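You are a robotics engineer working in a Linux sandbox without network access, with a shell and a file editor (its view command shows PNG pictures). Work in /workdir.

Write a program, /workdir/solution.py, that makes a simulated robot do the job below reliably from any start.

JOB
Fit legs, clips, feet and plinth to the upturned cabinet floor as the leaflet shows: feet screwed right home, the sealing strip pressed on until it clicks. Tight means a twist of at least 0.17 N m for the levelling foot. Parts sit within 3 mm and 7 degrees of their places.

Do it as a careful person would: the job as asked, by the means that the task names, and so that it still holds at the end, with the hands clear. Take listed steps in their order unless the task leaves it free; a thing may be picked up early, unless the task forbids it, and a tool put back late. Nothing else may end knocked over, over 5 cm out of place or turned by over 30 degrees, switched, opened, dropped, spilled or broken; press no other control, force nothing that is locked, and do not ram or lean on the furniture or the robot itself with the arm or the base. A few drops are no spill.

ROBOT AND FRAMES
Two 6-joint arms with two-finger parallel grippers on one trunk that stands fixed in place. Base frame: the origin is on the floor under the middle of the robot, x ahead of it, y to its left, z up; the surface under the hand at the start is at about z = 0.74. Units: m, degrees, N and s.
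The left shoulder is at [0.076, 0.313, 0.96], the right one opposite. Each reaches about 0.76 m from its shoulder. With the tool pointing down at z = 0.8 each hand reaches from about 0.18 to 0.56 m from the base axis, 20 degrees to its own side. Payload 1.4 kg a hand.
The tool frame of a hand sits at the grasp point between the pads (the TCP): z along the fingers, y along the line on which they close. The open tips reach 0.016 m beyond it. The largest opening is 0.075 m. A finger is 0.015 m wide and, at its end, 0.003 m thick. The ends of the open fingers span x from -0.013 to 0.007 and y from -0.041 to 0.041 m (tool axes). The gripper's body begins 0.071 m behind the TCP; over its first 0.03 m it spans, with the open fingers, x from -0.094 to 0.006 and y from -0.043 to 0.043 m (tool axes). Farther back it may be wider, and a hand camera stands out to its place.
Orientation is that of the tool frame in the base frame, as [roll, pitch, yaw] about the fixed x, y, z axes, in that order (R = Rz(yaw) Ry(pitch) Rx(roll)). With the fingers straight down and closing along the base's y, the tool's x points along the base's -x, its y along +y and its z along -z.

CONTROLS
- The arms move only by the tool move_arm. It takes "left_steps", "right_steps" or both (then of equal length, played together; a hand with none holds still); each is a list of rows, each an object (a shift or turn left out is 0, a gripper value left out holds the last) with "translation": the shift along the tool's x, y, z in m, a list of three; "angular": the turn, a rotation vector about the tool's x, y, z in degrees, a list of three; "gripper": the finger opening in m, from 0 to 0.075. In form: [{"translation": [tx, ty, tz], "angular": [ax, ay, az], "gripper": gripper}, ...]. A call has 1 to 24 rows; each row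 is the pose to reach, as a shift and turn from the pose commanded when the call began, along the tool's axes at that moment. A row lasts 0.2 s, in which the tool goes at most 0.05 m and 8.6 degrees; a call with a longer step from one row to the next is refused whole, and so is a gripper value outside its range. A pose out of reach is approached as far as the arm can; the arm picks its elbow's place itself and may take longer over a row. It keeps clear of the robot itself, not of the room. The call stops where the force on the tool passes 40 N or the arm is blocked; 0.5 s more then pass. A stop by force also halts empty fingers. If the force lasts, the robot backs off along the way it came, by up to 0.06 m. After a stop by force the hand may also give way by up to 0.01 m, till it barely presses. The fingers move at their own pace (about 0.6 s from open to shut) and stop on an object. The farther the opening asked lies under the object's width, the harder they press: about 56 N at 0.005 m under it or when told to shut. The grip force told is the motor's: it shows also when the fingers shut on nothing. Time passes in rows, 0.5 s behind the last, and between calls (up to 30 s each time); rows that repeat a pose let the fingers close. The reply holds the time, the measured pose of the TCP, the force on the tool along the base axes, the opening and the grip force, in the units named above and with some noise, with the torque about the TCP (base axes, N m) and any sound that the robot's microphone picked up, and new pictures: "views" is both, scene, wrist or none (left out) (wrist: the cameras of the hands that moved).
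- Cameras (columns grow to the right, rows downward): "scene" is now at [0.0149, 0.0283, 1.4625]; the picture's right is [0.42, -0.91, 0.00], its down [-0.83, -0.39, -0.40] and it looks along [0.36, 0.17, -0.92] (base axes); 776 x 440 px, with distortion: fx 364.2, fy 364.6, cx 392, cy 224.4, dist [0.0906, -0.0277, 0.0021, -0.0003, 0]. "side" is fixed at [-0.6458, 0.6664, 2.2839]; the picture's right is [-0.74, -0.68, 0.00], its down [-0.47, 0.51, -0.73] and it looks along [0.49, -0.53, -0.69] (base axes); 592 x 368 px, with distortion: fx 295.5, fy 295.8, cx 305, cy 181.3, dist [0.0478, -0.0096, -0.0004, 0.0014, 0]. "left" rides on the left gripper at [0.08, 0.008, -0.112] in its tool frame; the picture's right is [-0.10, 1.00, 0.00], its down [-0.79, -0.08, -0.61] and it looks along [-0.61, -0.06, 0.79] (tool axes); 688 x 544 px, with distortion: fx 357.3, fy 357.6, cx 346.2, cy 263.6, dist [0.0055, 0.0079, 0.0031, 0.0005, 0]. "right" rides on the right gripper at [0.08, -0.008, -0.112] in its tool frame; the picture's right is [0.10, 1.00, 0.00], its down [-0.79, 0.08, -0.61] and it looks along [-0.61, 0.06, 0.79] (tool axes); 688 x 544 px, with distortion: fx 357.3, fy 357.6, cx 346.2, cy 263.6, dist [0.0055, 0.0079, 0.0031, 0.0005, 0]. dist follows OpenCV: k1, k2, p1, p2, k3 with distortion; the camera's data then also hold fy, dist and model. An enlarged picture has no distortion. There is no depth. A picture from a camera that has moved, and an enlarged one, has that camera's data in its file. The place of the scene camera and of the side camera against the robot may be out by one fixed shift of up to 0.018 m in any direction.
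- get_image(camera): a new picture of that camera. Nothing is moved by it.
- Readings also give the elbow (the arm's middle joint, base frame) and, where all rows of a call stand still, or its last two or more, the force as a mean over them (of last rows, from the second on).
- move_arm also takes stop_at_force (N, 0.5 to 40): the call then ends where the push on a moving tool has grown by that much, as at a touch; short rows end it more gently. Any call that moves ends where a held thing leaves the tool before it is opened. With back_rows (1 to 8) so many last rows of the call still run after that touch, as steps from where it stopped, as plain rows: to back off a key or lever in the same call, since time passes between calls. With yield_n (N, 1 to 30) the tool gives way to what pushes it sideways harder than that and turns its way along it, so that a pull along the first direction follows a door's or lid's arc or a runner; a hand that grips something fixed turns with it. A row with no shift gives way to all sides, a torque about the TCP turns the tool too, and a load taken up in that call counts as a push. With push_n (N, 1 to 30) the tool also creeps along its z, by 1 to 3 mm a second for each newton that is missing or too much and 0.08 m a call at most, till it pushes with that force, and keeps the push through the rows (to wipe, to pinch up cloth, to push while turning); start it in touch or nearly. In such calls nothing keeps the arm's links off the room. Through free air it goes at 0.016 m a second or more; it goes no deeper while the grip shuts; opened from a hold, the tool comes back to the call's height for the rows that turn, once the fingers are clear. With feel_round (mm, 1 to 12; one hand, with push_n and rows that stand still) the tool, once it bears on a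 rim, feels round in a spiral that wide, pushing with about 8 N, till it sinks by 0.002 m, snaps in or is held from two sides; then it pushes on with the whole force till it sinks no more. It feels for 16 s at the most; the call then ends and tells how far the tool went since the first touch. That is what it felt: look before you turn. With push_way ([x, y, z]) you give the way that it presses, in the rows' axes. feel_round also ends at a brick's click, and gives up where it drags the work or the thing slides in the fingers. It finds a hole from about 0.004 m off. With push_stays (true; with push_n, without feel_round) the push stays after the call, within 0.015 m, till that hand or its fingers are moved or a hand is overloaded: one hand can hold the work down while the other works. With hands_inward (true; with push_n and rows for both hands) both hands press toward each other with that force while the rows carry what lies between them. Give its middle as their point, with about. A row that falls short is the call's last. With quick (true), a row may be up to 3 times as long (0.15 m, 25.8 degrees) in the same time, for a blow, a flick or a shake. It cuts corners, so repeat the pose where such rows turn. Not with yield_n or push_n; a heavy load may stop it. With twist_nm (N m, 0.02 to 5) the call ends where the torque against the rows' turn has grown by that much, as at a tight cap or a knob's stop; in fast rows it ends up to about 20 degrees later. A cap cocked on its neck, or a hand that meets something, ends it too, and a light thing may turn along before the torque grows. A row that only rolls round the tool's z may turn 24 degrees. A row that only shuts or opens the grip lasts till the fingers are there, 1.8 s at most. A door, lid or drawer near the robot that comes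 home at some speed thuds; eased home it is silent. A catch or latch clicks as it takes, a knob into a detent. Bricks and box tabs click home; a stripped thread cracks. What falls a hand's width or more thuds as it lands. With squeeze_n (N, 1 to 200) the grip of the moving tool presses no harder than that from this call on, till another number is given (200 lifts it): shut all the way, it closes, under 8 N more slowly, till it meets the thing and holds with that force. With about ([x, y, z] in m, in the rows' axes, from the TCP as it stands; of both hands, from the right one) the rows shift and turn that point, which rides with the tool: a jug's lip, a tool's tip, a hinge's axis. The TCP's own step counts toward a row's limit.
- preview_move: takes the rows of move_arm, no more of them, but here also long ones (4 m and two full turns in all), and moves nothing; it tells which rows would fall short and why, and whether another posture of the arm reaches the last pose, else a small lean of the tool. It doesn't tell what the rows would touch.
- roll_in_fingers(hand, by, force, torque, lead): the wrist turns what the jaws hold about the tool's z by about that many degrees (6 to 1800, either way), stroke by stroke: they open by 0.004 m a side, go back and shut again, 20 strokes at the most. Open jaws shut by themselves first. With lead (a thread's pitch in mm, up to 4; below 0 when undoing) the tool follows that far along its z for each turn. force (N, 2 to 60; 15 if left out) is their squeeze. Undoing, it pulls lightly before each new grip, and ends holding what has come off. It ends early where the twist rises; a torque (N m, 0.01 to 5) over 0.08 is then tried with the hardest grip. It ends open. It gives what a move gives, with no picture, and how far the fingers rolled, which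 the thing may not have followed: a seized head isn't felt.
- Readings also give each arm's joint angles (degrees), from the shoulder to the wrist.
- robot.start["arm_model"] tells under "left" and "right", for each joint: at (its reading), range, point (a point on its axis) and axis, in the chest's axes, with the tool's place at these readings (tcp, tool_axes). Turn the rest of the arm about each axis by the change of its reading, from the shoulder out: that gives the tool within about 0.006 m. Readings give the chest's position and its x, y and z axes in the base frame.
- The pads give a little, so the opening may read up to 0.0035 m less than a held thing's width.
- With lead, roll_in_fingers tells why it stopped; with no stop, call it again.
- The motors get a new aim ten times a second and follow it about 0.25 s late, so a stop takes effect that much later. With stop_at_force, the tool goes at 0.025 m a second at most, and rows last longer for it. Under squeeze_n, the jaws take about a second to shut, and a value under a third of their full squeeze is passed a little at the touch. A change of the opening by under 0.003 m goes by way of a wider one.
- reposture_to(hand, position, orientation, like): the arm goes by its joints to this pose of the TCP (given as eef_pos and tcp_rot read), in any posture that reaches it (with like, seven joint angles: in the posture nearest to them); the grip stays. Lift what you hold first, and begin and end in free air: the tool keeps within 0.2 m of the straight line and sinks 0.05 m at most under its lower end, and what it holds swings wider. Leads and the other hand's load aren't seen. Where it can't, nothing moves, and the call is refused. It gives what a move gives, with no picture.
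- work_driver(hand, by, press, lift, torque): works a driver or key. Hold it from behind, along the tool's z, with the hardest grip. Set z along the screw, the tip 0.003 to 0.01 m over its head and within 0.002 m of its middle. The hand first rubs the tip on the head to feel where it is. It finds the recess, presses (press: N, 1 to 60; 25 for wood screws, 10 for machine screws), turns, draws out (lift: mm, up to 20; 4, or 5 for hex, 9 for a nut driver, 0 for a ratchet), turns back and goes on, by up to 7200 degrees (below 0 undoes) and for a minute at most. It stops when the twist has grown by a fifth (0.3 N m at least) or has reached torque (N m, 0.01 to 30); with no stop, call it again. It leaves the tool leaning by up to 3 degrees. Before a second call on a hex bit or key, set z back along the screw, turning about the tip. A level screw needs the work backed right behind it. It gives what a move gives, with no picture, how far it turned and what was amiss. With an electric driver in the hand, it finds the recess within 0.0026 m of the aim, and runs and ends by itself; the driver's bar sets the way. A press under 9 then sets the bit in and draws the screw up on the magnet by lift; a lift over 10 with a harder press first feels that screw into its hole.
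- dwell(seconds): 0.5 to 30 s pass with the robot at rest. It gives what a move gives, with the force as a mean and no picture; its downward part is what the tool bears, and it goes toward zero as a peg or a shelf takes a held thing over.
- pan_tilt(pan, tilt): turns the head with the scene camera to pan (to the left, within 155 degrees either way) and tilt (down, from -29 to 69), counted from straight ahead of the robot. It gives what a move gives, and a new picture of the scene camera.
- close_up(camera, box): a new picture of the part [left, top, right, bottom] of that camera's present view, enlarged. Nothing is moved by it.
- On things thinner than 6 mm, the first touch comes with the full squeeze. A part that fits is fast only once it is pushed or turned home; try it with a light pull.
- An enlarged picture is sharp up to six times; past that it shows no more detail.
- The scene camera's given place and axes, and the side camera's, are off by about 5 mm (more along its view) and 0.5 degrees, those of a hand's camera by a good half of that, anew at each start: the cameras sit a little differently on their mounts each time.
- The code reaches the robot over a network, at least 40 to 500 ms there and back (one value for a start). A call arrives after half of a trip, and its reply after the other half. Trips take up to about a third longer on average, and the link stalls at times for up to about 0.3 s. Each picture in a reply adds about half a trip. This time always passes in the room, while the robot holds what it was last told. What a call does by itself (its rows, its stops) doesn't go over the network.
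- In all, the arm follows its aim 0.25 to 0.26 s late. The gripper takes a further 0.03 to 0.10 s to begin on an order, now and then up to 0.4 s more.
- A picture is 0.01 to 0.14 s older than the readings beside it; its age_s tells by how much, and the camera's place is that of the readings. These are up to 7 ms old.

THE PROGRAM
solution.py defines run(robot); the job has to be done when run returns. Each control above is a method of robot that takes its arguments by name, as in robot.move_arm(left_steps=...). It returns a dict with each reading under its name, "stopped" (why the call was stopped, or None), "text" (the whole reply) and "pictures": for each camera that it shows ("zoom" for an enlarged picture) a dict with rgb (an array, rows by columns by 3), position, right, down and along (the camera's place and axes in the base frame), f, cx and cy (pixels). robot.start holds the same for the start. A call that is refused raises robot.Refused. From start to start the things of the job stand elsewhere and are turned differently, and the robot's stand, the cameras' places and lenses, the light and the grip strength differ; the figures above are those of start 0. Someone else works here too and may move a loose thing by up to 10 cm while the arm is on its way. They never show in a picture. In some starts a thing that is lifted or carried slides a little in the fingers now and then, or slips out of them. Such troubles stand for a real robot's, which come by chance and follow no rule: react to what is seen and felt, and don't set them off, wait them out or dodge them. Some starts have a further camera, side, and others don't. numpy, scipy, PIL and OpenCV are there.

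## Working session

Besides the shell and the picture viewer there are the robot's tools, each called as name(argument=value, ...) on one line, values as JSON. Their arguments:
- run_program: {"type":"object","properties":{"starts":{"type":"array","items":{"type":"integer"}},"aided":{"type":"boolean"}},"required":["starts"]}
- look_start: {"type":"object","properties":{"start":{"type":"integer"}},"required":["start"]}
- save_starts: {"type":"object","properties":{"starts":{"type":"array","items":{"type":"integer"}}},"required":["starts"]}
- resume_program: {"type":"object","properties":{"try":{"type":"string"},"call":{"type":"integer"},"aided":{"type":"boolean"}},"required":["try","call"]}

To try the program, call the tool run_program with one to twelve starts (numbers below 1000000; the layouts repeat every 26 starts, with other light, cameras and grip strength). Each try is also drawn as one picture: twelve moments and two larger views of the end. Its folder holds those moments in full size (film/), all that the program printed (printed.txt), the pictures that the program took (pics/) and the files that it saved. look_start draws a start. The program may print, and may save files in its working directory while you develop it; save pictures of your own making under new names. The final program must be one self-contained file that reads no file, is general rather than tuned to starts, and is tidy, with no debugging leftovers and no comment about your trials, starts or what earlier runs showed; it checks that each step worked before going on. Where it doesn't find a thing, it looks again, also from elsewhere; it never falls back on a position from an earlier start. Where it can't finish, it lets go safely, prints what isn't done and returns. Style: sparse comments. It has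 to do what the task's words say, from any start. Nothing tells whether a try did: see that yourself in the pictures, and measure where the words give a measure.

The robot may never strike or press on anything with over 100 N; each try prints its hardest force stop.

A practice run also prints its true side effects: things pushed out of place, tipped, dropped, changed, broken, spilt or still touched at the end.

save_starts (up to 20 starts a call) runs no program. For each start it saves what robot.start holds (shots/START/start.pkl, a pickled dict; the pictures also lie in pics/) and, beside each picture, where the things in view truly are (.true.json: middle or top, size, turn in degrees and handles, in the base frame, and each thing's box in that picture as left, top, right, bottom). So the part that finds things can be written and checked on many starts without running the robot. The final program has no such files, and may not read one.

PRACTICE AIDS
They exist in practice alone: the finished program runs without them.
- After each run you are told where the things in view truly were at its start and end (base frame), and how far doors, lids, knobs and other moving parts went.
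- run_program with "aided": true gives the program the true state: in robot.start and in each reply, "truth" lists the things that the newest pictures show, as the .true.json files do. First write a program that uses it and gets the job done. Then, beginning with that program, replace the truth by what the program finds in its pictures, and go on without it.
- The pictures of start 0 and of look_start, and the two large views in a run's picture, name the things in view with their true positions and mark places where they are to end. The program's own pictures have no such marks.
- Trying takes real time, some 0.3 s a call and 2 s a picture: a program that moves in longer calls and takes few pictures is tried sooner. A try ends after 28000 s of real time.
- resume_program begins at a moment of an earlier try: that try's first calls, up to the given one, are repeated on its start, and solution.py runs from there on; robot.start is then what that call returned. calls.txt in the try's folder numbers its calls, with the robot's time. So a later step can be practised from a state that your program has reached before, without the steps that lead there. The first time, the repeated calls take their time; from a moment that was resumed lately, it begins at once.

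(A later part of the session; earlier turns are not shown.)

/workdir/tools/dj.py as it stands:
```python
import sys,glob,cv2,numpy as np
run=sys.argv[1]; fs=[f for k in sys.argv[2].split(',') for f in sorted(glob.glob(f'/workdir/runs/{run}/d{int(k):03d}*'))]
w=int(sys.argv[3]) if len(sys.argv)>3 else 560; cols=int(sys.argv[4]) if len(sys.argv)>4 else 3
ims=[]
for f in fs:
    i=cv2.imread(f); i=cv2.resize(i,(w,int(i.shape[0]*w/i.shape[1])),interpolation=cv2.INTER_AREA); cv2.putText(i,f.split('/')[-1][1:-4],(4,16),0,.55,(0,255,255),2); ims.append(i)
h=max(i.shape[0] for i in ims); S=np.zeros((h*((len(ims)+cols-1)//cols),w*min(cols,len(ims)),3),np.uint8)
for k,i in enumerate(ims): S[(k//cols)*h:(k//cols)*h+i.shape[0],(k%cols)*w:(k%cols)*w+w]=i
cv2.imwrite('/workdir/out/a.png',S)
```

```bash
cd /workdir && cat src/shape.py | head -175; grep -v "travel\|look \|stage" runs/018_start12/out.txt | cut -c1-200 | sed -n 18,140p
```

```text
# ---------------------------------------------------------------- shapes

FACES = 18
BLACK, WHITE, BLUE, WOOD, BROWN, ORANGE, GREY, PALE, STEEL, ROBOT, TABLE, UNKNOWN = range(12)


class Shape:
    """Convex solids, given in mm, and the edges by which they are found in pictures."""

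    def __init__(self, spacing=4.0):
        self.spacing = spacing
        self.solids, self.lines, self.barrels = [], [], []

    def solid(self, material, corners):
        self.solids.append((material, np.asarray(corners, float) * MM))

    def line(self, a, b):
        a, b = np.asarray(a, float), np.asarray(b, float)
        count = int(np.clip(np.linalg.norm(b - a) / self.spacing + 0.37, 1, 30))
        for share in (np.arange(count) + 0.75) / (count + 0.5):
            self.lines.append(np.concatenate([(a + share * (b - a)) * MM, unit(b - a)]))

    def outline(self, x, y, z):
        corners = np.array(list(itertools.product(x, y, z)), float)
        for i, j in itertools.combinations(range(8), 2):
            if i ^ j in (1, 2, 4):
                self.line(corners[i], corners[j])

    def block(self, material, x, y, z):
        self.solid(material, list(itertools.product(x, y, z)))

    def box(self, material, x, y, z):
        self.block(material, x, y, z)
        self.outline(x, y, z)

    def square(self, material, side, z, cx=0.0, cy=0.0):
        self.box(material, (cx - side / 2, cx + side / 2), (cy - side / 2, cy + side / 2), z)

    def chamfer(self, material, sides, z):
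        rings = [[(x * side / 2, y * side / 2, h) for x, y in ((-1, -1), (1, -1), (1, 1), (-1, 1))]
                 for side, h in zip(sides, z)]
        self.solid(material, rings[0] + rings[1])
        for i in range(4):
            self.line(rings[1][i - 1], rings[1][i])

    def collar(self, material, outer, inner, z, cx=0.0, cy=0.0):
        a, b = outer / 2, inner / 2
        for s in (-1, 1):
            self.block(material, (cx + s * b, cx + s * a), (cy - a, cy + a), z)
            self.block(material, (cx - b, cx + b), (cy + s * b, cy + s * a), z)
        for h in (a, b):
            self.outline((cx - h, cx + h), (cy - h, cy + h), z)

    def circle(self, diameter, z):
        count = int(diameter * math.pi / self.spacing + 0.37)
        for t in np.arange(count) * 2 * math.pi / count:
            c, s = math.cos(t), math.sin(t)
            self.lines.append(np.array([c * diameter / 2 * MM, s * diameter / 2 * MM, z * MM, -s, c, 0]))

    def cylinder(self, material, diameter, z):
        r = diameter / 2 * 1.01
        self.solid(material, [(r * math.cos(t), r * math.sin(t), h)
                              for t in np.arange(16) * math.pi / 8 for h in z])
        for h in z:
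            self.circle(diameter, h)
        count = max(1, int((z[1] - z[0]) / self.spacing * 1.5))
        for share in (np.arange(count) + 0.5) / count:
            self.barrels += [(side * diameter / 2 * MM, (z[0] + share * (z[1] - z[0])) * MM) for side in (-1, 1)]

    def done(self):
        self.planes = np.zeros((len(self.solids), FACES, 4))
        self.planes[:, :, 3] = -1.0
        for planes, (_, corners) in zip(self.planes, self.solids):
            faces = ConvexHull(corners).equations
            faces = faces[np.unique(faces.round(5) + 0.0, axis=0, return_index=True)[1]]
            planes[:len(faces)] = faces
        self.materials = np.array([material for material, _ in self.solids])
        self.centres = np.array([(c.min(0) + c.max(0)) / 2 for _, c in self.solids])
        self.radii = np.array([np.linalg.norm(np.ptp(c, axis=0)) / 2 for _, c in self.solids])
        self.corners = np.concatenate([c for _, c in self.solids])
        self.middle = (self.corners.min(0) + self.corners.max(0)) / 2
        self.radius = np.linalg.norm(self.corners - self.middle, axis=1).max()
        self.lines = np.array(self.lines).reshape(-1, 6)
        self.barrels = np.array(self.barrels).reshape(-1, 2)
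        return self

    def edges(self, eye):
        """Points and directions of the edges, with the contours seen from the eye."""
        if not len(self.barrels):
            return self.lines
        r, z = self.barrels.T
        t = math.atan2(eye[1], eye[0]) + np.sign(r) * np.arccos(np.minimum(abs(r) / (math.hypot(*eye[:2]) + 1e-9), 1))
        contour = np.stack([abs(r) * np.cos(t), abs(r) * np.sin(t), z, 0 * z, 0 * z, 0 * z + 1], 1)
        return np.concatenate([self.lines, contour])


class Frame:
    """A pose that rides on its parent; a fit pulls it toward its prior by its weight."""

    def __init__(self, local, parent=None, shape=None, name=''):
        self.local, self.parent, self.shape, self.name = local, parent, shape, name
        self.spread = spreads(10, 20)
        self.expect()

    @property
    def pose(self):
        return self.local if self.parent is None else self.parent.pose @ self.local

    @property
    def middle(self):
        return apply(self.pose, self.shape.middle)

    def put(self, T, parent=None):
        self.parent = parent
        self.local = T if parent is None else inv(parent.pose) @ T

    def expect(self, spread=None):
        self.spread = self.spread if spread is None else spread
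        self.prior, self.weight = self.local, np.linalg.inv(self.spread)

    def doubt(self, turn, shift):
        self.spread = self.spread + spreads(turn, shift)

    def rides(self, other):
        return self is other or (self.parent is not None and self.parent.rides(other))


class Solids:
    """The solids of some bodies as they stand now, for rays and distances."""

    def __init__(self, bodies):
        planes, centres = [], []
        for body in bodies:
            T = body.pose
            planes.append(body.shape.planes @ inv(T))
            centres.append(apply(T, body.shape.centres))
        self.planes, self.centres = np.concatenate(planes), np.concatenate(centres)
        self.radii = np.concatenate([b.shape.radii for b in bodies])
        self.materials = np.concatenate([b.shape.materials for b in bodies] + [[UNKNOWN]])
        self.owner = np.concatenate([[i] * len(b.shape.radii) for i, b in enumerate(bodies)] + [[-1]])

    def cast(self, eye, rays):
        """Distance, solid and face normal where each unit ray first hits."""
        toward = self.centres - eye
        reach = np.sqrt(np.maximum((toward ** 2).sum(1) - self.radii ** 2, 0))
        ray, solid = np.nonzero(rays @ toward.T >= np.where(reach > 0, reach, -9))
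        height = (self.planes[:, :, :3] @ eye + self.planes[:, :, 3])[solid]
        slope = (self.planes[solid, :, :3] @ rays[ray][:, :, None])[:, :, 0] + 1e-12
        t = -height / slope
        enter = np.where(slope < 0, t, -np.inf)
        face, first = enter.argmax(1), enter.max(1)
        hit = np.flatnonzero((first < np.where(slope > 0, t, np.inf).min(1)) & (first > 0))
        hit = hit[np.argsort(-first[hit])]
        depth, which, normal = np.full(len(rays), 9.0), np.full(len(rays), -1), np.zeros((len(rays), 3))
        depth[ray[hit]], which[ray[hit]] = first[hit], solid[hit]
        normal[ray[hit]] = self.planes[solid[hit], face[hit], :3]
        return depth, which, normal

    def distance(self, points, limit):
        """A lower bound of each point's distance from the solids, capped at limit."""
        out = np.full(len(points), limit)
        low, high = points.min(0, initial=9), points.max(0, initial=-9)
        near = np.linalg.norm(np.clip(self.centres, low, high) - self.centres, axis=1) < self.radii + limit
        for planes, centre, radius in zip(self.planes[near], self.centres[near], self.radii[near]):
            some = np.flatnonzero(((points - centre) ** 2).sum(1) < (radius + limit) ** 2)
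            if len(some):
                planes = planes[planes[:, :3].any(1)]
                out[some] = np.minimum(out[some], (planes[:, :3] @ points[some].T + planes[:, 3:]).max(0))
        return out

[20 62] plan left cost 2.4 grasp [-0.25  0.07 66.97] tilt in part 15 world 15 gap 63 60
[21 66] examine leg q 1.60 ev 0.59 moved [ 0.08 -0.22 -0.51] 1 deg truth: d [ 1. -0.  1.] tilt 0/0
[21 66] plan left cost -0.5 grasp [-0.25  0.07 66.97] tilt in part 15 world 15 gap 1 1
[24 72] at [-0.01 -0.01  0.03 -0.72 -0.15 -0.35] [ 0.3 -0.5  0.2]
[25 73] shut 26.0 of 27.8 52.7 [-2.  -0.4  2. ]
[26 75] refit leg 0.83 52 score 20 [ 0.88  1.7  -0.   -0.39  1.18  2.15] sd [0.28 0.43 0.44 0.36 0.16 0.59]
[26 75] DELIVER leg left [('insert', 1.5), ('insert', 3.3), ('insert', 1.6), ('insert', inf)]
[27 77] refit leg 0.85 39 score 28 [ 1.64  3.41 -0.12 -1.72  1.42  1.92] sd [0.29 0.44 0.45 0.37 0.17 0.54]
[34 85] refit leg 0.86 35 score 26 [ 0.64  1.14  0.03 -1.03  1.18  1.24] sd [0.29 0.37 0.45 0.4  0.17 0.6 ]
[39 90]   entry [-0.27  0.03  0.34  0.14 -0.23 19.83] F [ 0.1 -0.3 -0.8]
[45 99] refit leg 0.95 41 score 54 [-0.11 -0.57  0.59  0.62  0.01 -1.32] sd [0.2  0.34 0.53 0.38 0.21 0.64]
[45 99] FITTED leg truth: d [-0.  0.  0.] tilt 0/0
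[45 99] FETCH leg [0.6 0.3 0.8] left cost 2.6 truth: d [ 0. -1.  0.] tilt 0/1
[46 103] examine: hidden
[47 106] examine leg q 1.77 ev 0.88 moved [-0.21 -0.5   0.06] 1 deg truth: d [ 0. -1.  0.] tilt 0/1
[47 106] plan left cost 2.5 grasp [-0.43  0.25 66.87] tilt in part 30 world 31 gap 86 112
[48 110] examine leg q 1.47 ev 0.82 moved [-4.14  0.77  3.81] 2 deg truth: d [ 4. -2. -4.] tilt 0/3
[48 110] plan left cost -0.3 grasp [-0.43  0.25 66.87] tilt in part 30 world 32 gap 6 2
[51 116] at [ 0.16 -0.08 -0.25 -0.14 -0.24  0.33] [-0.3 -0.8  1. ]
[52 117] shut 26.7 of 27.8 53.1 [ 0.3 -0.8  6. ]
[53 119] refit leg 0.94 31 score 18 [ 0.55  0.16 -1.44  1.6   0.09 -3.1 ] sd [0.38 0.51 0.6  0.38 0.22 0.31]
[53 119] DELIVER leg left [('insert', 3.2), ('insert', 1.5), ('insert', 3.3)]
[54 122] refit leg 1.00 26 score 52 [ 1.7   1.48 -0.9   1.06  0.63 -2.27] sd [0.34 0.47 0.44 0.32 0.23 0.36]
[60 128] refit leg 0.92 24 score 46 [ 1.65  1.41 -0.93  1.04  0.44 -2.37] sd [0.35 0.52 0.44 0.33 0.24 0.41]
[65 134]   entry [ 0.37  0.17 -0.23  0.1   0.37 19.86] F [ 1.  -0.4 -0.3]
[72 147] refit leg 0.84 31 score 30 [0.11 0.16 0.13 0.24 0.67 0.97] sd [0.33 0.47 0.53 0.39 0.28 0.63]
[72 147] FITTED leg truth: d [ 1. -0.  0.] tilt 0/0
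[72 147] FETCH leg [ 0.45 -0.16  0.8 ] right cost 5.1 truth: d [-2.  0.  0.] tilt 5/5
[74 156] examine leg q 1.53 ev 0.60 moved [-0.65 -0.23 -0.54] 1 deg truth: d [-2.  1.  1.] tilt 5/5
[74 156] plan right cost 5.1 grasp [-0.22 -0.13 66.97] tilt in part 15 world 18 gap 66 34
[75 159] examine leg q 1.53 ev 0.67 moved [-0.05  0.09  0.17] 0 deg truth: d [-2.  1.  0.] tilt 5/5
[75 159] plan right cost 2.1 grasp [-0.13  0.22 66.97] tilt in part 15 world 18 gap 2 0
[78 164] at [-0.02 -0.02 -0.01 -0.8  -0.29 -0.34] [0.5 0.9 0.3]
[79 166] shut 26.7 of 27.8 53.7 [-1.1 -0.8  2.5]
[80 168] refit leg 0.87 52 score 56 [-0.44 -1.36 -0.31  0.3  -0.59 -0.14] sd [0.27 0.21 0.43 0.15 0.23 0.41]
[80 168] DELIVER leg right [('insert', 3.1), ('insert', inf)]
[81 170] refit leg 0.88 51 score 73 [-0.35 -1.3  -0.13  0.36 -1.23 -0.58] sd [0.25 0.21 0.39 0.15 0.23 0.36]
[85 175] refit leg 0.85 46 score 76 [-0.44 -1.22 -0.05  0.16 -1.1  -0.34] sd [0.26 0.21 0.38 0.15 0.25 0.35]
[87 177]   entry [-0.13 -0.04 -0.13 -0.16  0.16 19.26] F [-0.4 -0.8 -1.6]
[93 186] refit leg 0.96 50 score 58 [-0.54 -0.22  0.05  0.53 -0.5  -1.38] sd [0.28 0.21 0.57 0.22 0.3  0.62]
[93 186] FITTED leg truth: d [-1.  0. -0.] tilt 0/0
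[93 186] FETCH leg [ 0.38 -0.12  0.8 ] right cost 5.6 truth: d [-2.  0.  1.] tilt 0/1
[94 189] examine leg q 1.19 ev 0.39 moved [-0.59  0.46  0.13] 2 deg truth: d [-1. -0.  1.] tilt 0/1
[95 192] examine leg q 1.41 ev 0.77 moved [-0.25 -0.12 -0.26] 1 deg truth: d [-1. -0.  1.] tilt 0/0
[96 196] examine leg q 1.26 ev 0.24 moved [ 0.06 -0.07 -0.47] 0 deg truth: d [-1.  0.  1.] tilt 0/0
Trouble: the leg is not where it was
[96 196] TROUBLE the leg is not where it was <- advance:1979 fetch:1993 visit:1776 examine:1763
[104 203] overview ['0.99 280', '0.83 104', '0.71 115'] [0.48 0.1  0.74] -90.12052066161121
[104 203] there leg [0.56 0.2  0.81] 0.29 1697
[104 203] there leg [ 0.4  -0.01  0.81] 0.25 1888
[104 203] there leg [0.4  0.2  0.81] 0.28 2028
[110 223] REPORT cpu 44 extent [ 0.22 -0.52  1.04  0.72] missing {}
[110 223]     plinth [0.43 0.5  0.8 ] truth: d [ 1. -1.  1.] tilt 0/1
[110 223]     sealing strip [ 0.42 -0.29  0.76] truth: d [-4.  0. -1.] tilt 0/1
[110 223]     foot [0.41 0.56 0.75] truth: d [-2. -2.  8.] tilt 0/16
[110 223]     foot [ 0.36 -0.24  0.77] truth: d [-3.  1. -3.] tilt 0/1
[110 223]     foot [ 0.47 -0.35  0.76] truth: d [-6.  0. -1.] tilt 0/12
[110 223]     foot [0.48 0.44 0.76] truth: d [-2.  0.  4.] tilt 0/4
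[110 223]     clip [0.33 0.41 0.76] truth: d [1. 0. 0.] tilt 0/0
[110 223]     clip [ 0.23 -0.22  0.76] truth: d [-3.  2. -3.] tilt 21/21
[110 223]     leg [ 0.38 -0.12  0.8 ] truth: d [-3.  1. -0.] tilt 0/1
[110 223]     leg [0.39 0.2  0.82] truth: d [9. 5. 7.] tilt 3/0
[110 223]     leg [0.56 0.2  0.81] truth: d [-1. -0.  0.] tilt 0/1
[110 223]     leg [ 0.38 -0.01  0.81] truth: d [12.  6. -3.] tilt 0/21
[110 223] FETCH leg [0.39 0.2  0.82] left cost 3.2 truth: d [9. 5. 7.] tilt 3/0
[111 229] examine leg q 1.12 ev 0.59 moved [ 13.72 -31.21 -39.23] 81 deg truth: d [-5. 36. 25.] tilt 0/80
[112 232] examine leg q 1.12 ev 0.25 moved [-5.6  35.48 23.  ] 83 deg truth: d [1. 0. 2.] tilt 0/2
Trouble: the leg is not where it was
[112 232] TROUBLE the leg is not where it was <- advance:1979 fetch:1993 visit:1776 examine:1763
[120 241] overview ['0.98 255', '0.80 104', '0.75 115'] [0.48 0.1  0.74] -90.12499876429385
[120 241] there leg [ 0.38 -0.01  0.81] 0.18 2352
[127 264] REPORT cpu 55 extent [ 0.22 -0.52  1.04  0.72] missing {}
[127 264]     plinth [0.43 0.5  0.8 ] truth: d [ 1. -0.  1.] tilt 0/1
[127 264]     sealing strip [ 0.42 -0.29  0.76] truth: d [-3.  1. -1.] tilt 0/1
[127 264]     foot [0.41 0.56 0.75] truth: d [-3. -2.  8.] tilt 0/16
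[127 264]     foot [ 0.36 -0.24  0.77] truth: d [-2.  2. -3.] tilt 0/1
[127 264]     foot [ 0.47 -0.35  0.76] truth: d [-4.  1. -1.] tilt 0/12
[127 264]     foot [0.48 0.44 0.76] truth: d [-2.  1.  4.] tilt 0/4
[127 264]     clip [0.33 0.41 0.76] truth: d [1. 0. 0.] tilt 0/0
[127 264]     clip [ 0.23 -0.22  0.76] truth: d [-2.  2. -3.] tilt 21/21
[127 264]     leg [ 0.38 -0.12  0.8 ] truth: d [-2.  1. -0.] tilt 0/1
[127 264]     leg [0.39 0.2  0.81] truth: d [ 5.  4. -3.] tilt 0/5
[127 264]     leg [ 0.4  -0.01  0.81] truth: d [-0.  1.  1.] tilt 0/0
[127 264] FETCH leg [0.39 0.2  0.81] left cost 3.2 truth: d [ 5.  4. -3.] tilt 0/5
[128 271] examine leg q 0.00 ev 0.15 moved [ 3.43  6.41 -2.45] 8 deg truth: d [ 1. -3. -0.] tilt 0/2
Trouble: the leg is not where it was
[128 271] TROUBLE the leg is not where it was <- advance:1979 fetch:1993 visit:1776 examine:1763
[136 278] overview ['0.98 253', '0.80 105', '0.74 115'] [0.48 0.1  0.74] -90.11197594261769
[136 278] there leg [0.56 0.2  0.81] 0.29 1703
[136 278] there leg [ 0.4  -0.01  0.81] 0.26 1885
[143 307] REPORT cpu 64 extent [ 0.22 -0.52  1.04  0.72] missing {}
[143 307]     plinth [0.43 0.5  0.8 ] truth: d [ 2. -1.  1.] tilt 0/1
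[143 307]     sealing strip [ 0.42 -0.29  0.76] truth: d [-3. -0. -1.] tilt 0/1
[143 307]     foot [0.41 0.56 0.75] truth: d [-1. -3.  8.] tilt 0/16
[143 307]     foot [ 0.36 -0.24  0.77] truth: d [-2.  1. -3.] tilt 0/1
[143 307]     foot [ 0.47 -0.35  0.76] truth: d [-5. -0. -1.] tilt 0/12
[143 307]     foot [0.48 0.44 0.76] truth: d [-1. -0.  4.] tilt 0/4
[143 307]     clip [0.33 0.41 0.76] truth: d [ 2. -1.  0.] tilt 0/0
[143 307]     clip [ 0.23 -0.22  0.76] truth: d [-2.  1. -3.] tilt 21/21
[143 307]     leg [ 0.38 -0.12  0.8 ] truth: d [-2. -0. -0.] tilt 0/1
[143 307]     leg [0.39 0.2  0.82] truth: d [10.  4.  7.] tilt 3/0
[143 307]     leg [ 0.4  -0.01  0.81] truth: d [1. 2. 2.] tilt 0/5
[143 307]     leg [0.56 0.2  0.81] truth: d [-1. -2.  3.] tilt 0/0
[143 307] FETCH leg [0.39 0.2  0.82] left cost 3.2 truth: d [10.  4.  7.] tilt 3/0
[144 314] examine leg q 0.00 ev 0.10 moved [8.57 1.94 1.23] 44 deg truth: d [1. 2. 6.] tilt 3/13
Trouble: the leg is not where it was
[144 314] TROUBLE the leg is not where it was <- advance:1979 fetch:1993 visit:1776 examine:1763
[152 320] overview ['0.97 257', '0.85 104', '0.74 115'] [0.48 0.1  0.74] -90.10647062404573
[152 320] there leg [ 0.4  -0.01  0.81] 0.24 2007
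[152 320] there leg [0.56 0.2  0.81] 0.30 1724
[158 342] REPORT cpu 73 extent [ 0.22 -0.52  1.04  0.72] missing {}
[158 342]     plinth [0.43 0.5  0.8 ] truth: d [ 1. -1.  1.] tilt 0/1
[158 342]     sealing strip [ 0.42 -0.29  0.76] truth: d [-3.  0. -1.] tilt 0/1
[158 342]     foot [0.41 0.56 0.75] truth: d [-2. -2.  8.] tilt 0/16
[158 342]     foot [ 0.36 -0.24  0.77] truth: d [-2.  1. -3.] tilt 0/1
[158 342]     foot [ 0.47 -0.35  0.76] truth: d [-4.  0. -1.] tilt 0/12
[158 342]     foot [0.48 0.44 0.76] truth: d [-2.  0.  4.] tilt 0/4
[158 342]     clip [0.33 0.41 0.76] truth: d [ 1. -0.  0.] tilt 0/0
[158 342]     clip [ 0.23 -0.22  0.76] truth: d [-2.  1. -3.] tilt 21/21
[158 342]     leg [ 0.38 -0.12  0.8 ] truth: d [-2.  0. -0.] tilt 0/1
[158 342]     leg [0.55 0.2  0.82] truth: d [12.  2.  8.] tilt 0/2
[158 342]     leg [0.41 0.21 0.79] truth: d [-14.  -5.  19.] tilt 0/113
[158 342]     leg [ 0.4  -0.01  0.81] truth: d [-2.  0.  1.] tilt 0/0
```

```bash
cd /workdir && ls runs/018_start12/*.jpg | xargs -n1 basename | tr '\n' ' '; python3 tools/dj.py 018_start12 19,20,21,22,23,24
```

```text
d001_c20_examine.jpg d002_c21_examine.jpg d003_c26_refit.jpg d004_c27_refit.jpg d005_c34_refit.jpg d006_c45_refit.jpg d007_c47_examine.jpg d008_c48_examine.jpg d009_c53_refit.jpg d010_c54_refit.jpg d011_c60_refit.jpg d012_c72_refit.jpg d013_c74_examine.jpg d014_c75_examine.jpg d015_c80_refit.jpg d016_c81_refit.jpg d017_c85_refit.jpg d018_c93_refit.jpg d019_c94_examine.jpg d020_c95_examine.jpg d021_c96_examine.jpg d022_c111_examine.jpg d023_c112_examine.jpg d024_c128_examine.jpg d025_c144_examine.jpg d026_c159_examine.jpg 
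```

View /workdir/out/a.png

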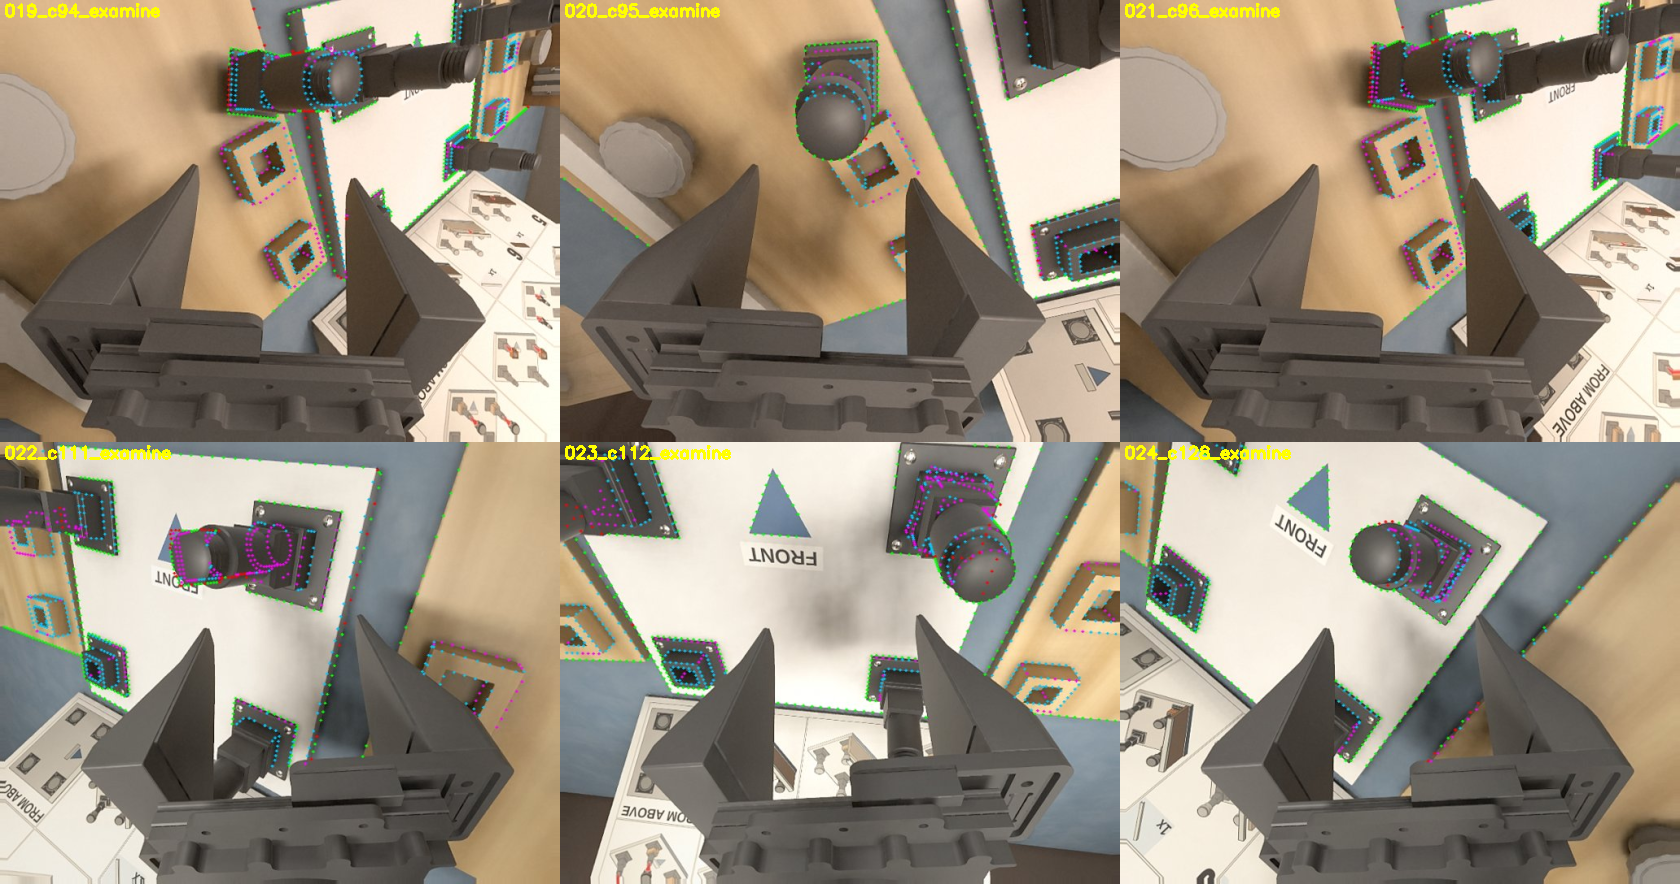

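```bash
cd /workdir && df -h . | tail -1; ls -la runs/018_start12/cp*.pkl | head -3; grep -v "travel\|look \|\]     " runs/018_start19/out.txt | uniq | cut -c1-170 | sed -n 3,75p
```

```text
/dev/vda        252G  2.8G   79G   4% /
-rw-r--r-- 1 agent agent 190800 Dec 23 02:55 runs/018_start12/cp0018.pkl
-rw-r--r-- 1 agent agent 197956 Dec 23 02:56 runs/018_start12/cp0026.pkl
-rw-r--r-- 1 agent agent 212838 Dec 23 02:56 runs/018_start12/cp0045.pkl
[18 50] FETCH leg [0.44 0.48 0.8 ] left cost 1.9 truth: d [ 1.  0. -0.] tilt 0/0
[19 69] examine leg q 1.31 ev 0.31 moved [-0.31 -0.45  0.06] 0 deg truth: d [ 2.  1. -0.] tilt 0/0
[20 72] examine leg q 1.46 ev 0.68 moved [-0.01  0.07 -0.59] 0 deg truth: d [2. 1. 1.] tilt 0/0
[21 78] examine: hidden
[21 78] plan left cost 1.9 grasp [-0.22  0.13 66.97] tilt in part 15 world 15 gap 72 120
[22 83] examine leg q 1.33 ev 0.23 moved [-0.01  0.    0.33] 0 deg truth: d [2. 1. 0.] tilt 0/0
[22 83] plan left cost -1.0 grasp [-0.22  0.13 66.97] tilt in part 15 world 16 gap 2 1
[25 90] at [ 0.29 -0.26  0.16 -1.28 -0.72 -0.46] [0.7 0.2 1.4]
[26 92] shut 26.7 of 27.8 54.7 [-0.7  0.2  3.9]
[27 94] refit leg 0.78 67 score 36 [-0.02 -0.18  0.33 -0.49  1.32  0.25] sd [0.25 0.31 0.47 0.26 0.18 0.4 ]
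[27 94] DELIVER leg left [('insert', 1.0), ('insert', 2.7), ('insert', inf), ('insert', inf)]
[28 97] refit leg 0.85 54 score 56 [ 0.13 -0.27  0.14 -0.12  1.25 -0.12] sd [0.2  0.32 0.43 0.28 0.17 0.34]
[32 102] refit leg 0.86 49 score 58 [ 0.19 -0.09  0.11 -0.44  1.3  -0.08] sd [0.2  0.32 0.43 0.29 0.17 0.34]
[33 104]   entry [-0.13 -0.05 -0.21  0.38 -0.04 19.74] F [-0.1 -0.3 -0.7]
[34 105]   stage 12 [ 0.04 -0.15 -0.21  0.48  0.72 12.43] F [-0.3 -0.1  0.6] M [0.01 0.01 0.  ] 
[35 107]   stage 1 [-0.01 -0.24 -0.14  0.24  0.86  1.18] F [0.1 0.4 0.1] M [-0.01  0.03  0.02] 
[36 108]   stage -3 [-0.01 -0.24 -0.14  0.24  0.88 -1.84] F [-0.4 -0.3  5.5] M [-0.04 -0.01 -0.02] 
[39 113] refit leg 0.96 56 score 48 [ 0.03  0.05  0.1   0.2  -0.06 -2.  ] sd [0.26 0.37 0.57 0.44 0.3  0.58]
[39 113] FITTED leg truth: d [1. 1. 0.] tilt 0/0
[39 113] FETCH leg [0.68 0.45 0.79] left cost 2.4 truth: d [ 1. -1.  1.] tilt 0/0
[40 117] examine leg q 1.86 ev 0.86 moved [ 0.5  -0.48  1.83] 1 deg truth: d [ 1. -0. -1.] tilt 0/1
[40 117] plan left cost 2.4 grasp [-0.61  0.35 66.71] tilt in part 45 world 45 gap 61 109
[41 122] examine leg q 1.83 ev 0.87 moved [ 0.48  0.33 -0.99] 1 deg truth: d [ 0. -1.  0.] tilt 0/0
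[41 122] plan left cost -0.5 grasp [-0.61  0.35 66.71] tilt in part 45 world 45 gap 1 2
[44 128] at [-0.13  0.25  0.09  0.11  0.08 -0.98] [-0.1 -0.1  0.4]
[45 130] shut 26.7 of 27.8 55.4 [-2.6 -1.   0.4]
[46 132] refit leg 1.00 54 score 56 [ 0.07  0.72 -2.51  0.52 -0.12  2.28] sd [0.3  0.49 0.43 0.3  0.19 0.16]
[46 132] DELIVER leg left [('insert', 2.7), ('insert', 1.0), ('insert', 2.6)]
[47 135] refit leg 0.89 19 score 58 [ 0.37  1.22 -2.04  0.25  0.15  2.55] sd [0.3  0.5  0.5  0.36 0.22 0.18]
[51 140] refit leg 1.00 17 score 58 [ 0.36  1.16 -2.14  0.53 -0.08  2.44] sd [0.32 0.55 0.5  0.4  0.23 0.17]
[56 146]   entry [ 0.13  0.11 -0.02 -0.21 -0.09 19.56] F [ 1.6 -0.2 -0.5]
[57 148]   stage 12 [ 0.01  0.09 -0.16  0.89 -0.25 12.52] F [-1.3 -0.4  0.2] M [0.   0.   0.01] 
[58 149]   stage 1 [-0.11  0.07 -0.13  0.88 -0.24  2.06] F [ 0.  -0.1  0.7] M [0.01 0.   0.03] 
[59 151]   stage -3 [ 0.01  0.08 -0.06  0.69  0.7  -0.23] F [-0.7 -0.2  1.5] M [0.03 0.12 0.05] 
[62 156] refit leg 0.95 22 score 26 [ 0.38  0.55  0.02 -0.06  0.18 -0.32] sd [0.32 0.66 0.63 0.43 0.28 0.47]
[62 156] FITTED leg truth: d [ 1.  0. -0.] tilt 0/0
[62 156] FETCH leg [ 0.64 -0.03  0.8 ] left cost 7.1 truth: d [-2.  1.  1.] tilt 0/1
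[63 160] examine leg q 1.84 ev 0.88 moved [-0.69  0.37  0.9 ] 1 deg truth: d [-1.  0.  0.] tilt 0/1
[63 160] plan left cost 7.1 grasp [ 0.61  0.61 66.5 ] tilt in part 60 world 61 gap 64 120
[64 166] examine: hidden
[64 166] plan left cost 4.1 grasp [ 0.61  0.61 66.5 ] tilt in part 60 world 61 gap 4 0
[67 170] at [-0.2   0.47 -0.05  2.49 -0.07  0.57] [-2.6  1.5  1.1]
[68 172] shut 26.0 of 27.8 55.3 [0.  0.8 0.5]
[69 174] refit leg 1.00 17 score 52 [ 1.44 -1.33  0.17  1.51  1.19  1.18] sd [0.33 0.35 0.45 0.36 0.3  0.1 ]
[69 174] DELIVER leg left [('insert', 2.8), ('insert', 2.7)]
[70 176] refit leg 1.00 22 score 40 [ 1.17 -1.13  0.21  1.55  1.25  1.28] sd [0.38 0.39 0.49 0.37 0.3  0.14]
[74 181] refit leg 1.00 16 score 39 [ 0.93 -0.84  0.08  1.23  1.01  1.45] sd [0.42 0.43 0.46 0.43 0.37 0.14]
[79 188]   entry [-0.01  0.21 -0.19  0.47  0.44 20.13] F [ 0.5 -0.7 -0.7]
[80 189]   stage 12 [ 0.09  0.32 -0.13  0.25  0.9  13.98] F [-1.4 -0.8 -0.2] M [-0.04  0.03 -0.01] 
[81 191]   stage 1 [-0.02  0.36 -0.22  0.94  0.84  3.34] F [0.  0.9 0. ] M [ 0.    0.03 -0.01] 
[82 192]   stage -3 [ 0.09  0.32 -0.23  0.56  1.39  0.14] F [-1.8  0.   1.9] M [0.08 0.11 0.01] 
[85 197] refit leg 1.00 7 score 21 [-0.09 -0.2  -0.03  0.08 -0.3  -0.17] sd [0.46 0.4  0.75 0.45 0.39 0.22]
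Trouble: the leg is not in its place
[85 197] TROUBLE the leg is not in its place <- advance:1975 deliver:2090 insert:2186
[93 206] overview ['1.00 274', '0.81 119', '0.84 116'] [0.51 0.17 0.74] -88.13581750979698
[93 206] there leg [0.43 0.27 0.81] 0.24 2183
[93 206] REPORT cpu 36 extent [ 0.27 -0.46  1.09  0.78] missing {}
[93 206] FETCH leg [0.42 0.26 0.82] left cost 2.2 truth: d [ 8.  6. -9.] tilt 0/3
[94 214] examine leg q 0.87 ev 0.33 moved [ 19.89 -11.98 -43.07] 99 deg truth: d [-12.  19.  34.] tilt 0/94
Trouble: the leg is not where it was
[94 214] TROUBLE the leg is not where it was <- advance:1979 fetch:1993 visit:1776 examine:1763
[102 221] overview ['0.96 252', '0.82 119', '0.84 116'] [0.51 0.17 0.74] -88.13186672853668
[102 221] REPORT cpu 39 extent [ 0.27 -0.46  1.09  0.78] missing {}
[102 221] FETCH leg [0.56 0.   0.77] left cost inf truth: d [-0. -0. -0.] tilt 81/81
[104 233] examine leg q 1.82 ev 0.88 moved [ 1.39 -0.68 -0.06] 1 deg truth: d [-2.  1.  0.] tilt 81/80
[105 237] examine leg q 1.63 ev 0.74 moved [-0.08  0.21 -0.12] 1 deg truth: d [-1.  0.  0.] tilt 81/80
Trouble: no way to take up the leg
[105 237] TROUBLE no way to take up the leg <- advance:1979 fetch:2000
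[114 249] overview ['1.00 274', '0.81 119', '0.86 116'] [0.51 0.17 0.74] -88.09887602118637
[114 249] there leg [0.43 0.27 0.81] 0.23 2192
[114 249] REPORT cpu 45 extent [ 0.27 -0.46  1.09  0.78] missing {}
[114 249] FETCH leg [0.56 0.   0.77] left cost inf truth: d [-2.  0.  0.] tilt 81/80
[116 261] examine leg q 1.79 ev 0.83 moved [-0.04  0.45  0.66] 1 deg truth: d [-1.  0. -1.] tilt 81/80
```

```bash
cd /workdir && grep -v "travel\|look \|\]     " runs/018_start11/out.txt | uniq | cut -c1-150 | grep -n "" | sed -n '30,60p'; echo ...;  grep -v "travel\|look \|\]     " runs/018_start11/out.txt | uniq | cut -c1-170 | awk -F'[][ ]' '$2>=280' | head -60
```

```text
30:[70 163]   stage 1 [ 0.4  -0.09 -0.08  1.11  3.34 10.98] F [-8.6 -0.1 26.1] M [-0.08  0.29 -0.04] 
31:Trouble: the leg does not go in
32:[70 163] TROUBLE the leg does not go in <- advance:1975 deliver:2090 insert:2179
33:[80 170] overview ['1.00 211', '0.90 20', '0.80 102'] [0.55 0.2  0.74] -90.15266995300564
34:[80 170] REPORT cpu 26 extent [ 0.32 -0.42  1.14  0.82] missing {}
35:[80 170] DELIVER leg left [('insert', 1.1), ('insert', 2.4), ('insert', 0.8), ('insert', inf)]
36:[81 175] refit leg 0.93 28 score 14 [-0.46 -3.29  2.38  6.64 -0.33  1.47] sd [0.19 0.57 0.6  0.34 0.18 0.51]
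37:[88 184] refit leg 0.88 26 score 12 [-0.42 -0.86  0.36  2.02 -0.39  1.1 ] sd [0.23 0.9  0.9  0.56 0.23 0.55]
38:[93 191]   entry [ 0.19 -0.03 -0.1  -0.15  0.47 18.15] F [ 2.7  0.7 -1. ]
39:[94 193]   stage 12 [ 0.09  0.06 -0.06 -0.16  0.06 15.79] F [-1.3  0.1  8.2] M [-0.06  0.03 -0.01] 
40:[95 198]   stage 12 [ 0.69  0.16 -0.12 -0.14  5.06 16.74] F [-3.3  0.9  3.4] M [-0.01  0.   -0.03] 
41:[96 203]   stage 12 [ 1.03  0.08 -0.16 -0.63  5.69 18.16] F [ 1.2 -0.1  7. ] M [-0.08  0.05 -0.04] 
42:[102 210] refit leg 0.82 28 score -4 [-0.12 -0.54 -0.42  1.27 -0.42  0.86] sd [0.26 0.98 0.96 0.66 0.25 0.58]
43:[107 216]   entry [-0.21  0.21  0.1  -0.11 -0.3  19.09] F [ 2.6  0.5 -0.5]
44:[108 218]   stage 12 [-0.02  0.22 -0.    1.05  0.43 16.06] F [-4.8 -1.   3.3] M [-0.04  0.06 -0.03] 
45:[109 223]   stage 12 [ 0.78  0.24 -0.3   0.82  4.42 16.79] F [-3.2  1.   0.7] M [-0.01 -0.02 -0.03] 
46:[110 228]   stage 12 [ 0.8  -0.03 -0.33  1.16  2.35 17.05] F [-3.  -0.4  1.6] M [ 0.    0.01 -0.01] 
47:[116 236] refit leg 0.85 26 score -0 [-0.28  1.56 -0.52 -2.13 -0.53  0.3 ] sd [0.4  0.79 0.92 0.6  0.28 0.34]
48:[121 242]   entry [-0.33 -0.21  0.25 -0.37 -1.28 18.23] F [ 2.9  0.  -1.4]
49:[122 244]   stage 12 [-0.43 -0.22  0.25 -0.74 -2.46 14.54] F [-1.4  0.1  6.6] M [-0.06  0.08  0.02] 
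50:[123 246]   stage 1 [-0.07 -0.2   0.25 -0.67 -1.99 12.52] F [-4.8 -0.8 17.2] M [-0.03  0.2   0.02] 
51:[124 251]   stage 1 [ 0.25 -0.38 -0.14 -0.65 -0.24 12.9 ] F [-3.9 -0.4 17.3] M [-0.06  0.14 -0.04] 
52:[125 256]   stage 1 [ 0.74 -0.35 -0.04 -0.32  2.61 13.62] F [-2.5  0.  15.2] M [-0.02  0.14 -0.03] 
53:Trouble: the leg does not go in
54:[125 256] TROUBLE the leg does not go in <- advance:1975 deliver:2090 insert:2179
55:[135 262] overview ['1.00 213', '0.93 14', '0.82 103'] [0.55 0.2  0.74] -90.22832207198802
56:[135 262] REPORT cpu 28 extent [ 0.32 -0.42  1.14  0.82] missing {}
57:[135 262] DELIVER leg left [('insert', 1.1), ('insert', 2.4), ('insert', 6.9), ('insert', inf)]
58:[136 269] refit leg 0.77 53 score 22 [-0.32 -6.22  2.42  6.12 -0.32 -0.28] sd [0.16 0.55 0.55 0.34 0.14 0.39]
59:[143 279] refit leg 0.74 38 score 20 [-0.3  -3.23  2.37  3.71 -0.62  0.12] sd [0.2  0.49 0.6  0.38 0.17 0.32]
60:[143 279] refit leg 0.71 41 score 14 [-0.14  0.69  2.41  1.51 -0.56 -0.28] sd [0.23 0.6  0.62 0.4  0.18 0.27]
...
Trouble: the leg does not go in
Trouble: the leg does not go in
Trouble: the leg does not go in
[280 535]   entry [-0.25 -0.07  0.15 -0.11  0.76 19.78] F [ 0.1 -0.6 -0.6]
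[281 536]   stage 12 [-0.36 -0.08  0.18 -0.42  0.22 12.32] F [-0.1 -0.1 -0.1] M [-0.01  0.02 -0.02] 
[282 538]   stage 1 [-0.28 -0.13  0.08 -0.24  0.14  2.11] F [ 0.5 -0.3  0. ] M [ 0.04  0.01 -0.01] 
[283 539]   stage -3 [-0.28 -0.13  0.08 -0.26  0.34 -0.29] F [-3.5  2.   3.2] M [ 0.12  0.21 -0.03] 
[286 544] refit leg 0.96 25 score 40 [-0.79  0.59  0.42 -0.17 -0.29 -0.11] sd [0.42 0.28 0.62 0.27 0.4  0.34]
[286 544] FITTED leg truth: d [-0.  0. -0.] tilt 0/0
[286 544] FETCH clip [0.35 0.42 0.76] left cost 7.6 truth: d [ 1. -0. -0.] tilt 21/20
[287 548] examine clip q 1.86 ev 0.97 moved [ 1.26 -0.67 -0.97] 1 deg truth: d [-1.  0.  1.] tilt 21/21
[288 553] examine clip q 1.81 ev 0.90 moved [-0.21  0.14  0.93] 0 deg truth: d [-0. -0. -0.] tilt 21/21
[288 553] plan left cost 9.5 grasp [ 4.5  -5.65 17.36] tilt in part 40 world 19 gap 34 98
[289 559] examine clip q 1.80 ev 0.93 moved [-0.12  0.07  0.11] 0 deg truth: d [-0. -0. -0.] tilt 21/21
[289 559] plan left cost 6.5 grasp [ 4.5  -5.65 17.36] tilt in part 40 world 19 gap 4 1
[292 565] at [ 0.16  0.34  0.14 -0.06  0.03  0.89] [-1.4  0.2  0.9]
[293 567] shut 49.9 of 51.3 58.3 [2.6 0.2 3.3]
[294 569] refit clip 0.96 121 score 64 [-0.09  0.08  0.17  0.46 -0.17  0.17] sd [0.37 0.38 0.2  0.12 0.08 0.33]
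[294 569] DELIVER clip left [('insert', 5.6), ('insert', inf)]
[295 573] refit clip 1.00 122 score 76 [-0.    0.11  0.09  0.25 -0.12  0.1 ] sd [0.33 0.36 0.18 0.12 0.08 0.31]
[302 582] refit clip 0.98 121 score 74 [-0.02  0.15  0.12  0.23 -0.16  0.01] sd [0.34 0.36 0.18 0.12 0.08 0.32]
[305 586]   entry [-0.33 -0.28  0.06 -0.23  0.27 76.45] F [-1.2  0.5  0.5]
[306 588]   stage 66 [-0.18 -0.38  0.03  0.52  1.66 67.53] F [-0.2 -0.2  0.7] M [0.02 0.01 0.01] 
[307 591]   stage 28 [-0.25 -0.38  0.    0.64  1.39 27.71] F [-0.1 -0.5  1.2] M [ 0.04  0.02 -0.01] 
[308 593]   stage 16 [-0.25 -0.38  0.1  -0.62  1.02 16.2 ] F [-0.1  0.4  0.7] M [0.   0.02 0.01] 
[309 595]   stage 1 [-0.25 -0.38  0.    0.17  0.8   1.19] F [-0.1  0.5  0.6] M [0.03 0.03 0.02] 
[310 596]   stage -3 [-0.16  0.4  -0.19 -1.4   1.42 -0.46] F [-2.  -0.2  3.6] M [ 0.05 -0.07  0.02] 
[313 601] refit clip 0.96 71 score 36 [-0.38 -0.44  0.05 -0.78  0.53 -1.55] sd [0.76 1.13 0.3  0.38 0.23 0.64]
[313 601] FITTED clip truth: d [2. 1. 1.] tilt 0/0
[313 601] FETCH clip [ 0.39 -0.13  0.76] left cost 19.6 truth: d [-0. -0. -2.] tilt 0/0
[314 606] examine clip q 1.94 ev 0.97 moved [ 0.32 -1.36 -1.93] 1 deg truth: d [-1.  1.  0.] tilt 0/1
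[314 606] plan left cost 19.6 grasp [ 0.    2.39 18.58] tilt in part 20 world 20 gap 13 66
[315 611] examine clip q 1.91 ev 0.95 moved [-0.01 -0.61 -0.61] 0 deg truth: d [-1.  1.  1.] tilt 0/1
[315 611] plan left cost 17.0 grasp [ 0.    2.39 20.58] tilt in part 20 world 21 gap 1 1
[318 618] at [-0.08  0.15 -0.27  1.11  1.41  0.99] [-0.8 -0.2  0.3]
[319 620] shut 39.2 of 40.0 58.8 [-2.1  2.6 -0.4]
[320 622] refit clip 1.00 89 score 28 [-0.29 -0.28 -0.5   0.02 -1.91  1.46] sd [0.26 0.43 0.25 0.11 0.37 0.3 ]
[320 622] DELIVER clip left [('insert', inf), ('set_down', 14.9), ('hand_over', 23.6)]
[321 627] refit clip 0.98 89 score 48 [-0.3   0.29  0.05 -0.11 -2.26  1.49] sd [0.27 0.43 0.27 0.12 0.4  0.32]
[326 636] FETCH clip [0.4  0.44 0.76] left cost 10.2 truth: d [-4. -0. -0.] tilt 0/0
[327 640] examine clip q 1.81 ev 0.96 moved [-4.58  1.29 -1.36] 0 deg truth: d [ 0. -1.  1.] tilt 0/0
[327 640] plan left cost 10.2 grasp [-5.36 -5.65 21.5 ] tilt in part 50 world 50 gap 24 29
[328 643] examine clip q 1.82 ev 0.97 moved [ 0.01 -0.1   0.29] 0 deg truth: d [ 0. -1.  1.] tilt 0/0
[328 643] plan left cost 7.3 grasp [-5.36 -5.65 21.5 ] tilt in part 50 world 50 gap 2 1
[331 649] at [-0.12  0.22  0.11  1.09 -0.31  0.61] [ 0.  -0.1  0. ]
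[332 651] shut 49.9 of 51.3 59.1 [ 0.4 -0.2  3.1]
[333 653] refit clip 0.79 57 score 16 [-0.09  1.21 -0.03 -0.73 -0.16  1.57] sd [0.39 0.37 0.99 0.83 0.23 0.13]
[333 653] DELIVER clip left [('insert', 5.6)]
[335 660] refit clip 0.67 6 score 22 [-0.1   0.63 -0.05 -0.81 -0.16  1.89] sd [0.42 0.41 0.85 0.83 0.22 0.15]
[335 660] refit clip 1.00 3 score 22 [-0.45  0.01  0.15 -0.06  0.56  0.38] sd [0.38 0.48 0.9  0.32 0.75 0.14]
[335 660] refit clip 1.00 3 score 4 [0.02 0.41 0.15 0.74 0.02 0.39] sd [0.45 0.38 0.86 0.74 0.31 0.14]
[335 660] refit clip 1.00 10 score 20 [ 0.31 -0.05  0.12  0.08 -0.55  0.4 ] sd [0.3  0.47 0.9  0.32 0.74 0.13]
Trouble: the clip is not seen in the hand
[335 660] TROUBLE the clip is not seen in the hand <- advance:1975 deliver:2090 insert:2164 check_load:1741
[342 663] overview ['0.95 230', '1.00 9', '0.83 102'] [0.55 0.2  0.74] -90.16445202988291
[342 663] there leg [0.47 0.09 0.81] 0.21 1533
[346 682] REPORT cpu 67 extent [ 0.32 -0.42  1.14  0.82] missing {}
[346 682] DELIVER clip left [('insert', 13.1)]
[347 686] refit clip 0.67 6 score 18 [-0.07  0.59 -0.12 -0.71 -0.19  1.92] sd [0.43 0.41 0.88 0.83 0.23 0.15]
[347 686] refit clip 1.00 3 score 20 [ 0.14 -0.   -0.11 -0.16  0.54  0.12] sd [0.38 0.49 1.26 0.44 0.75 0.14]
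```

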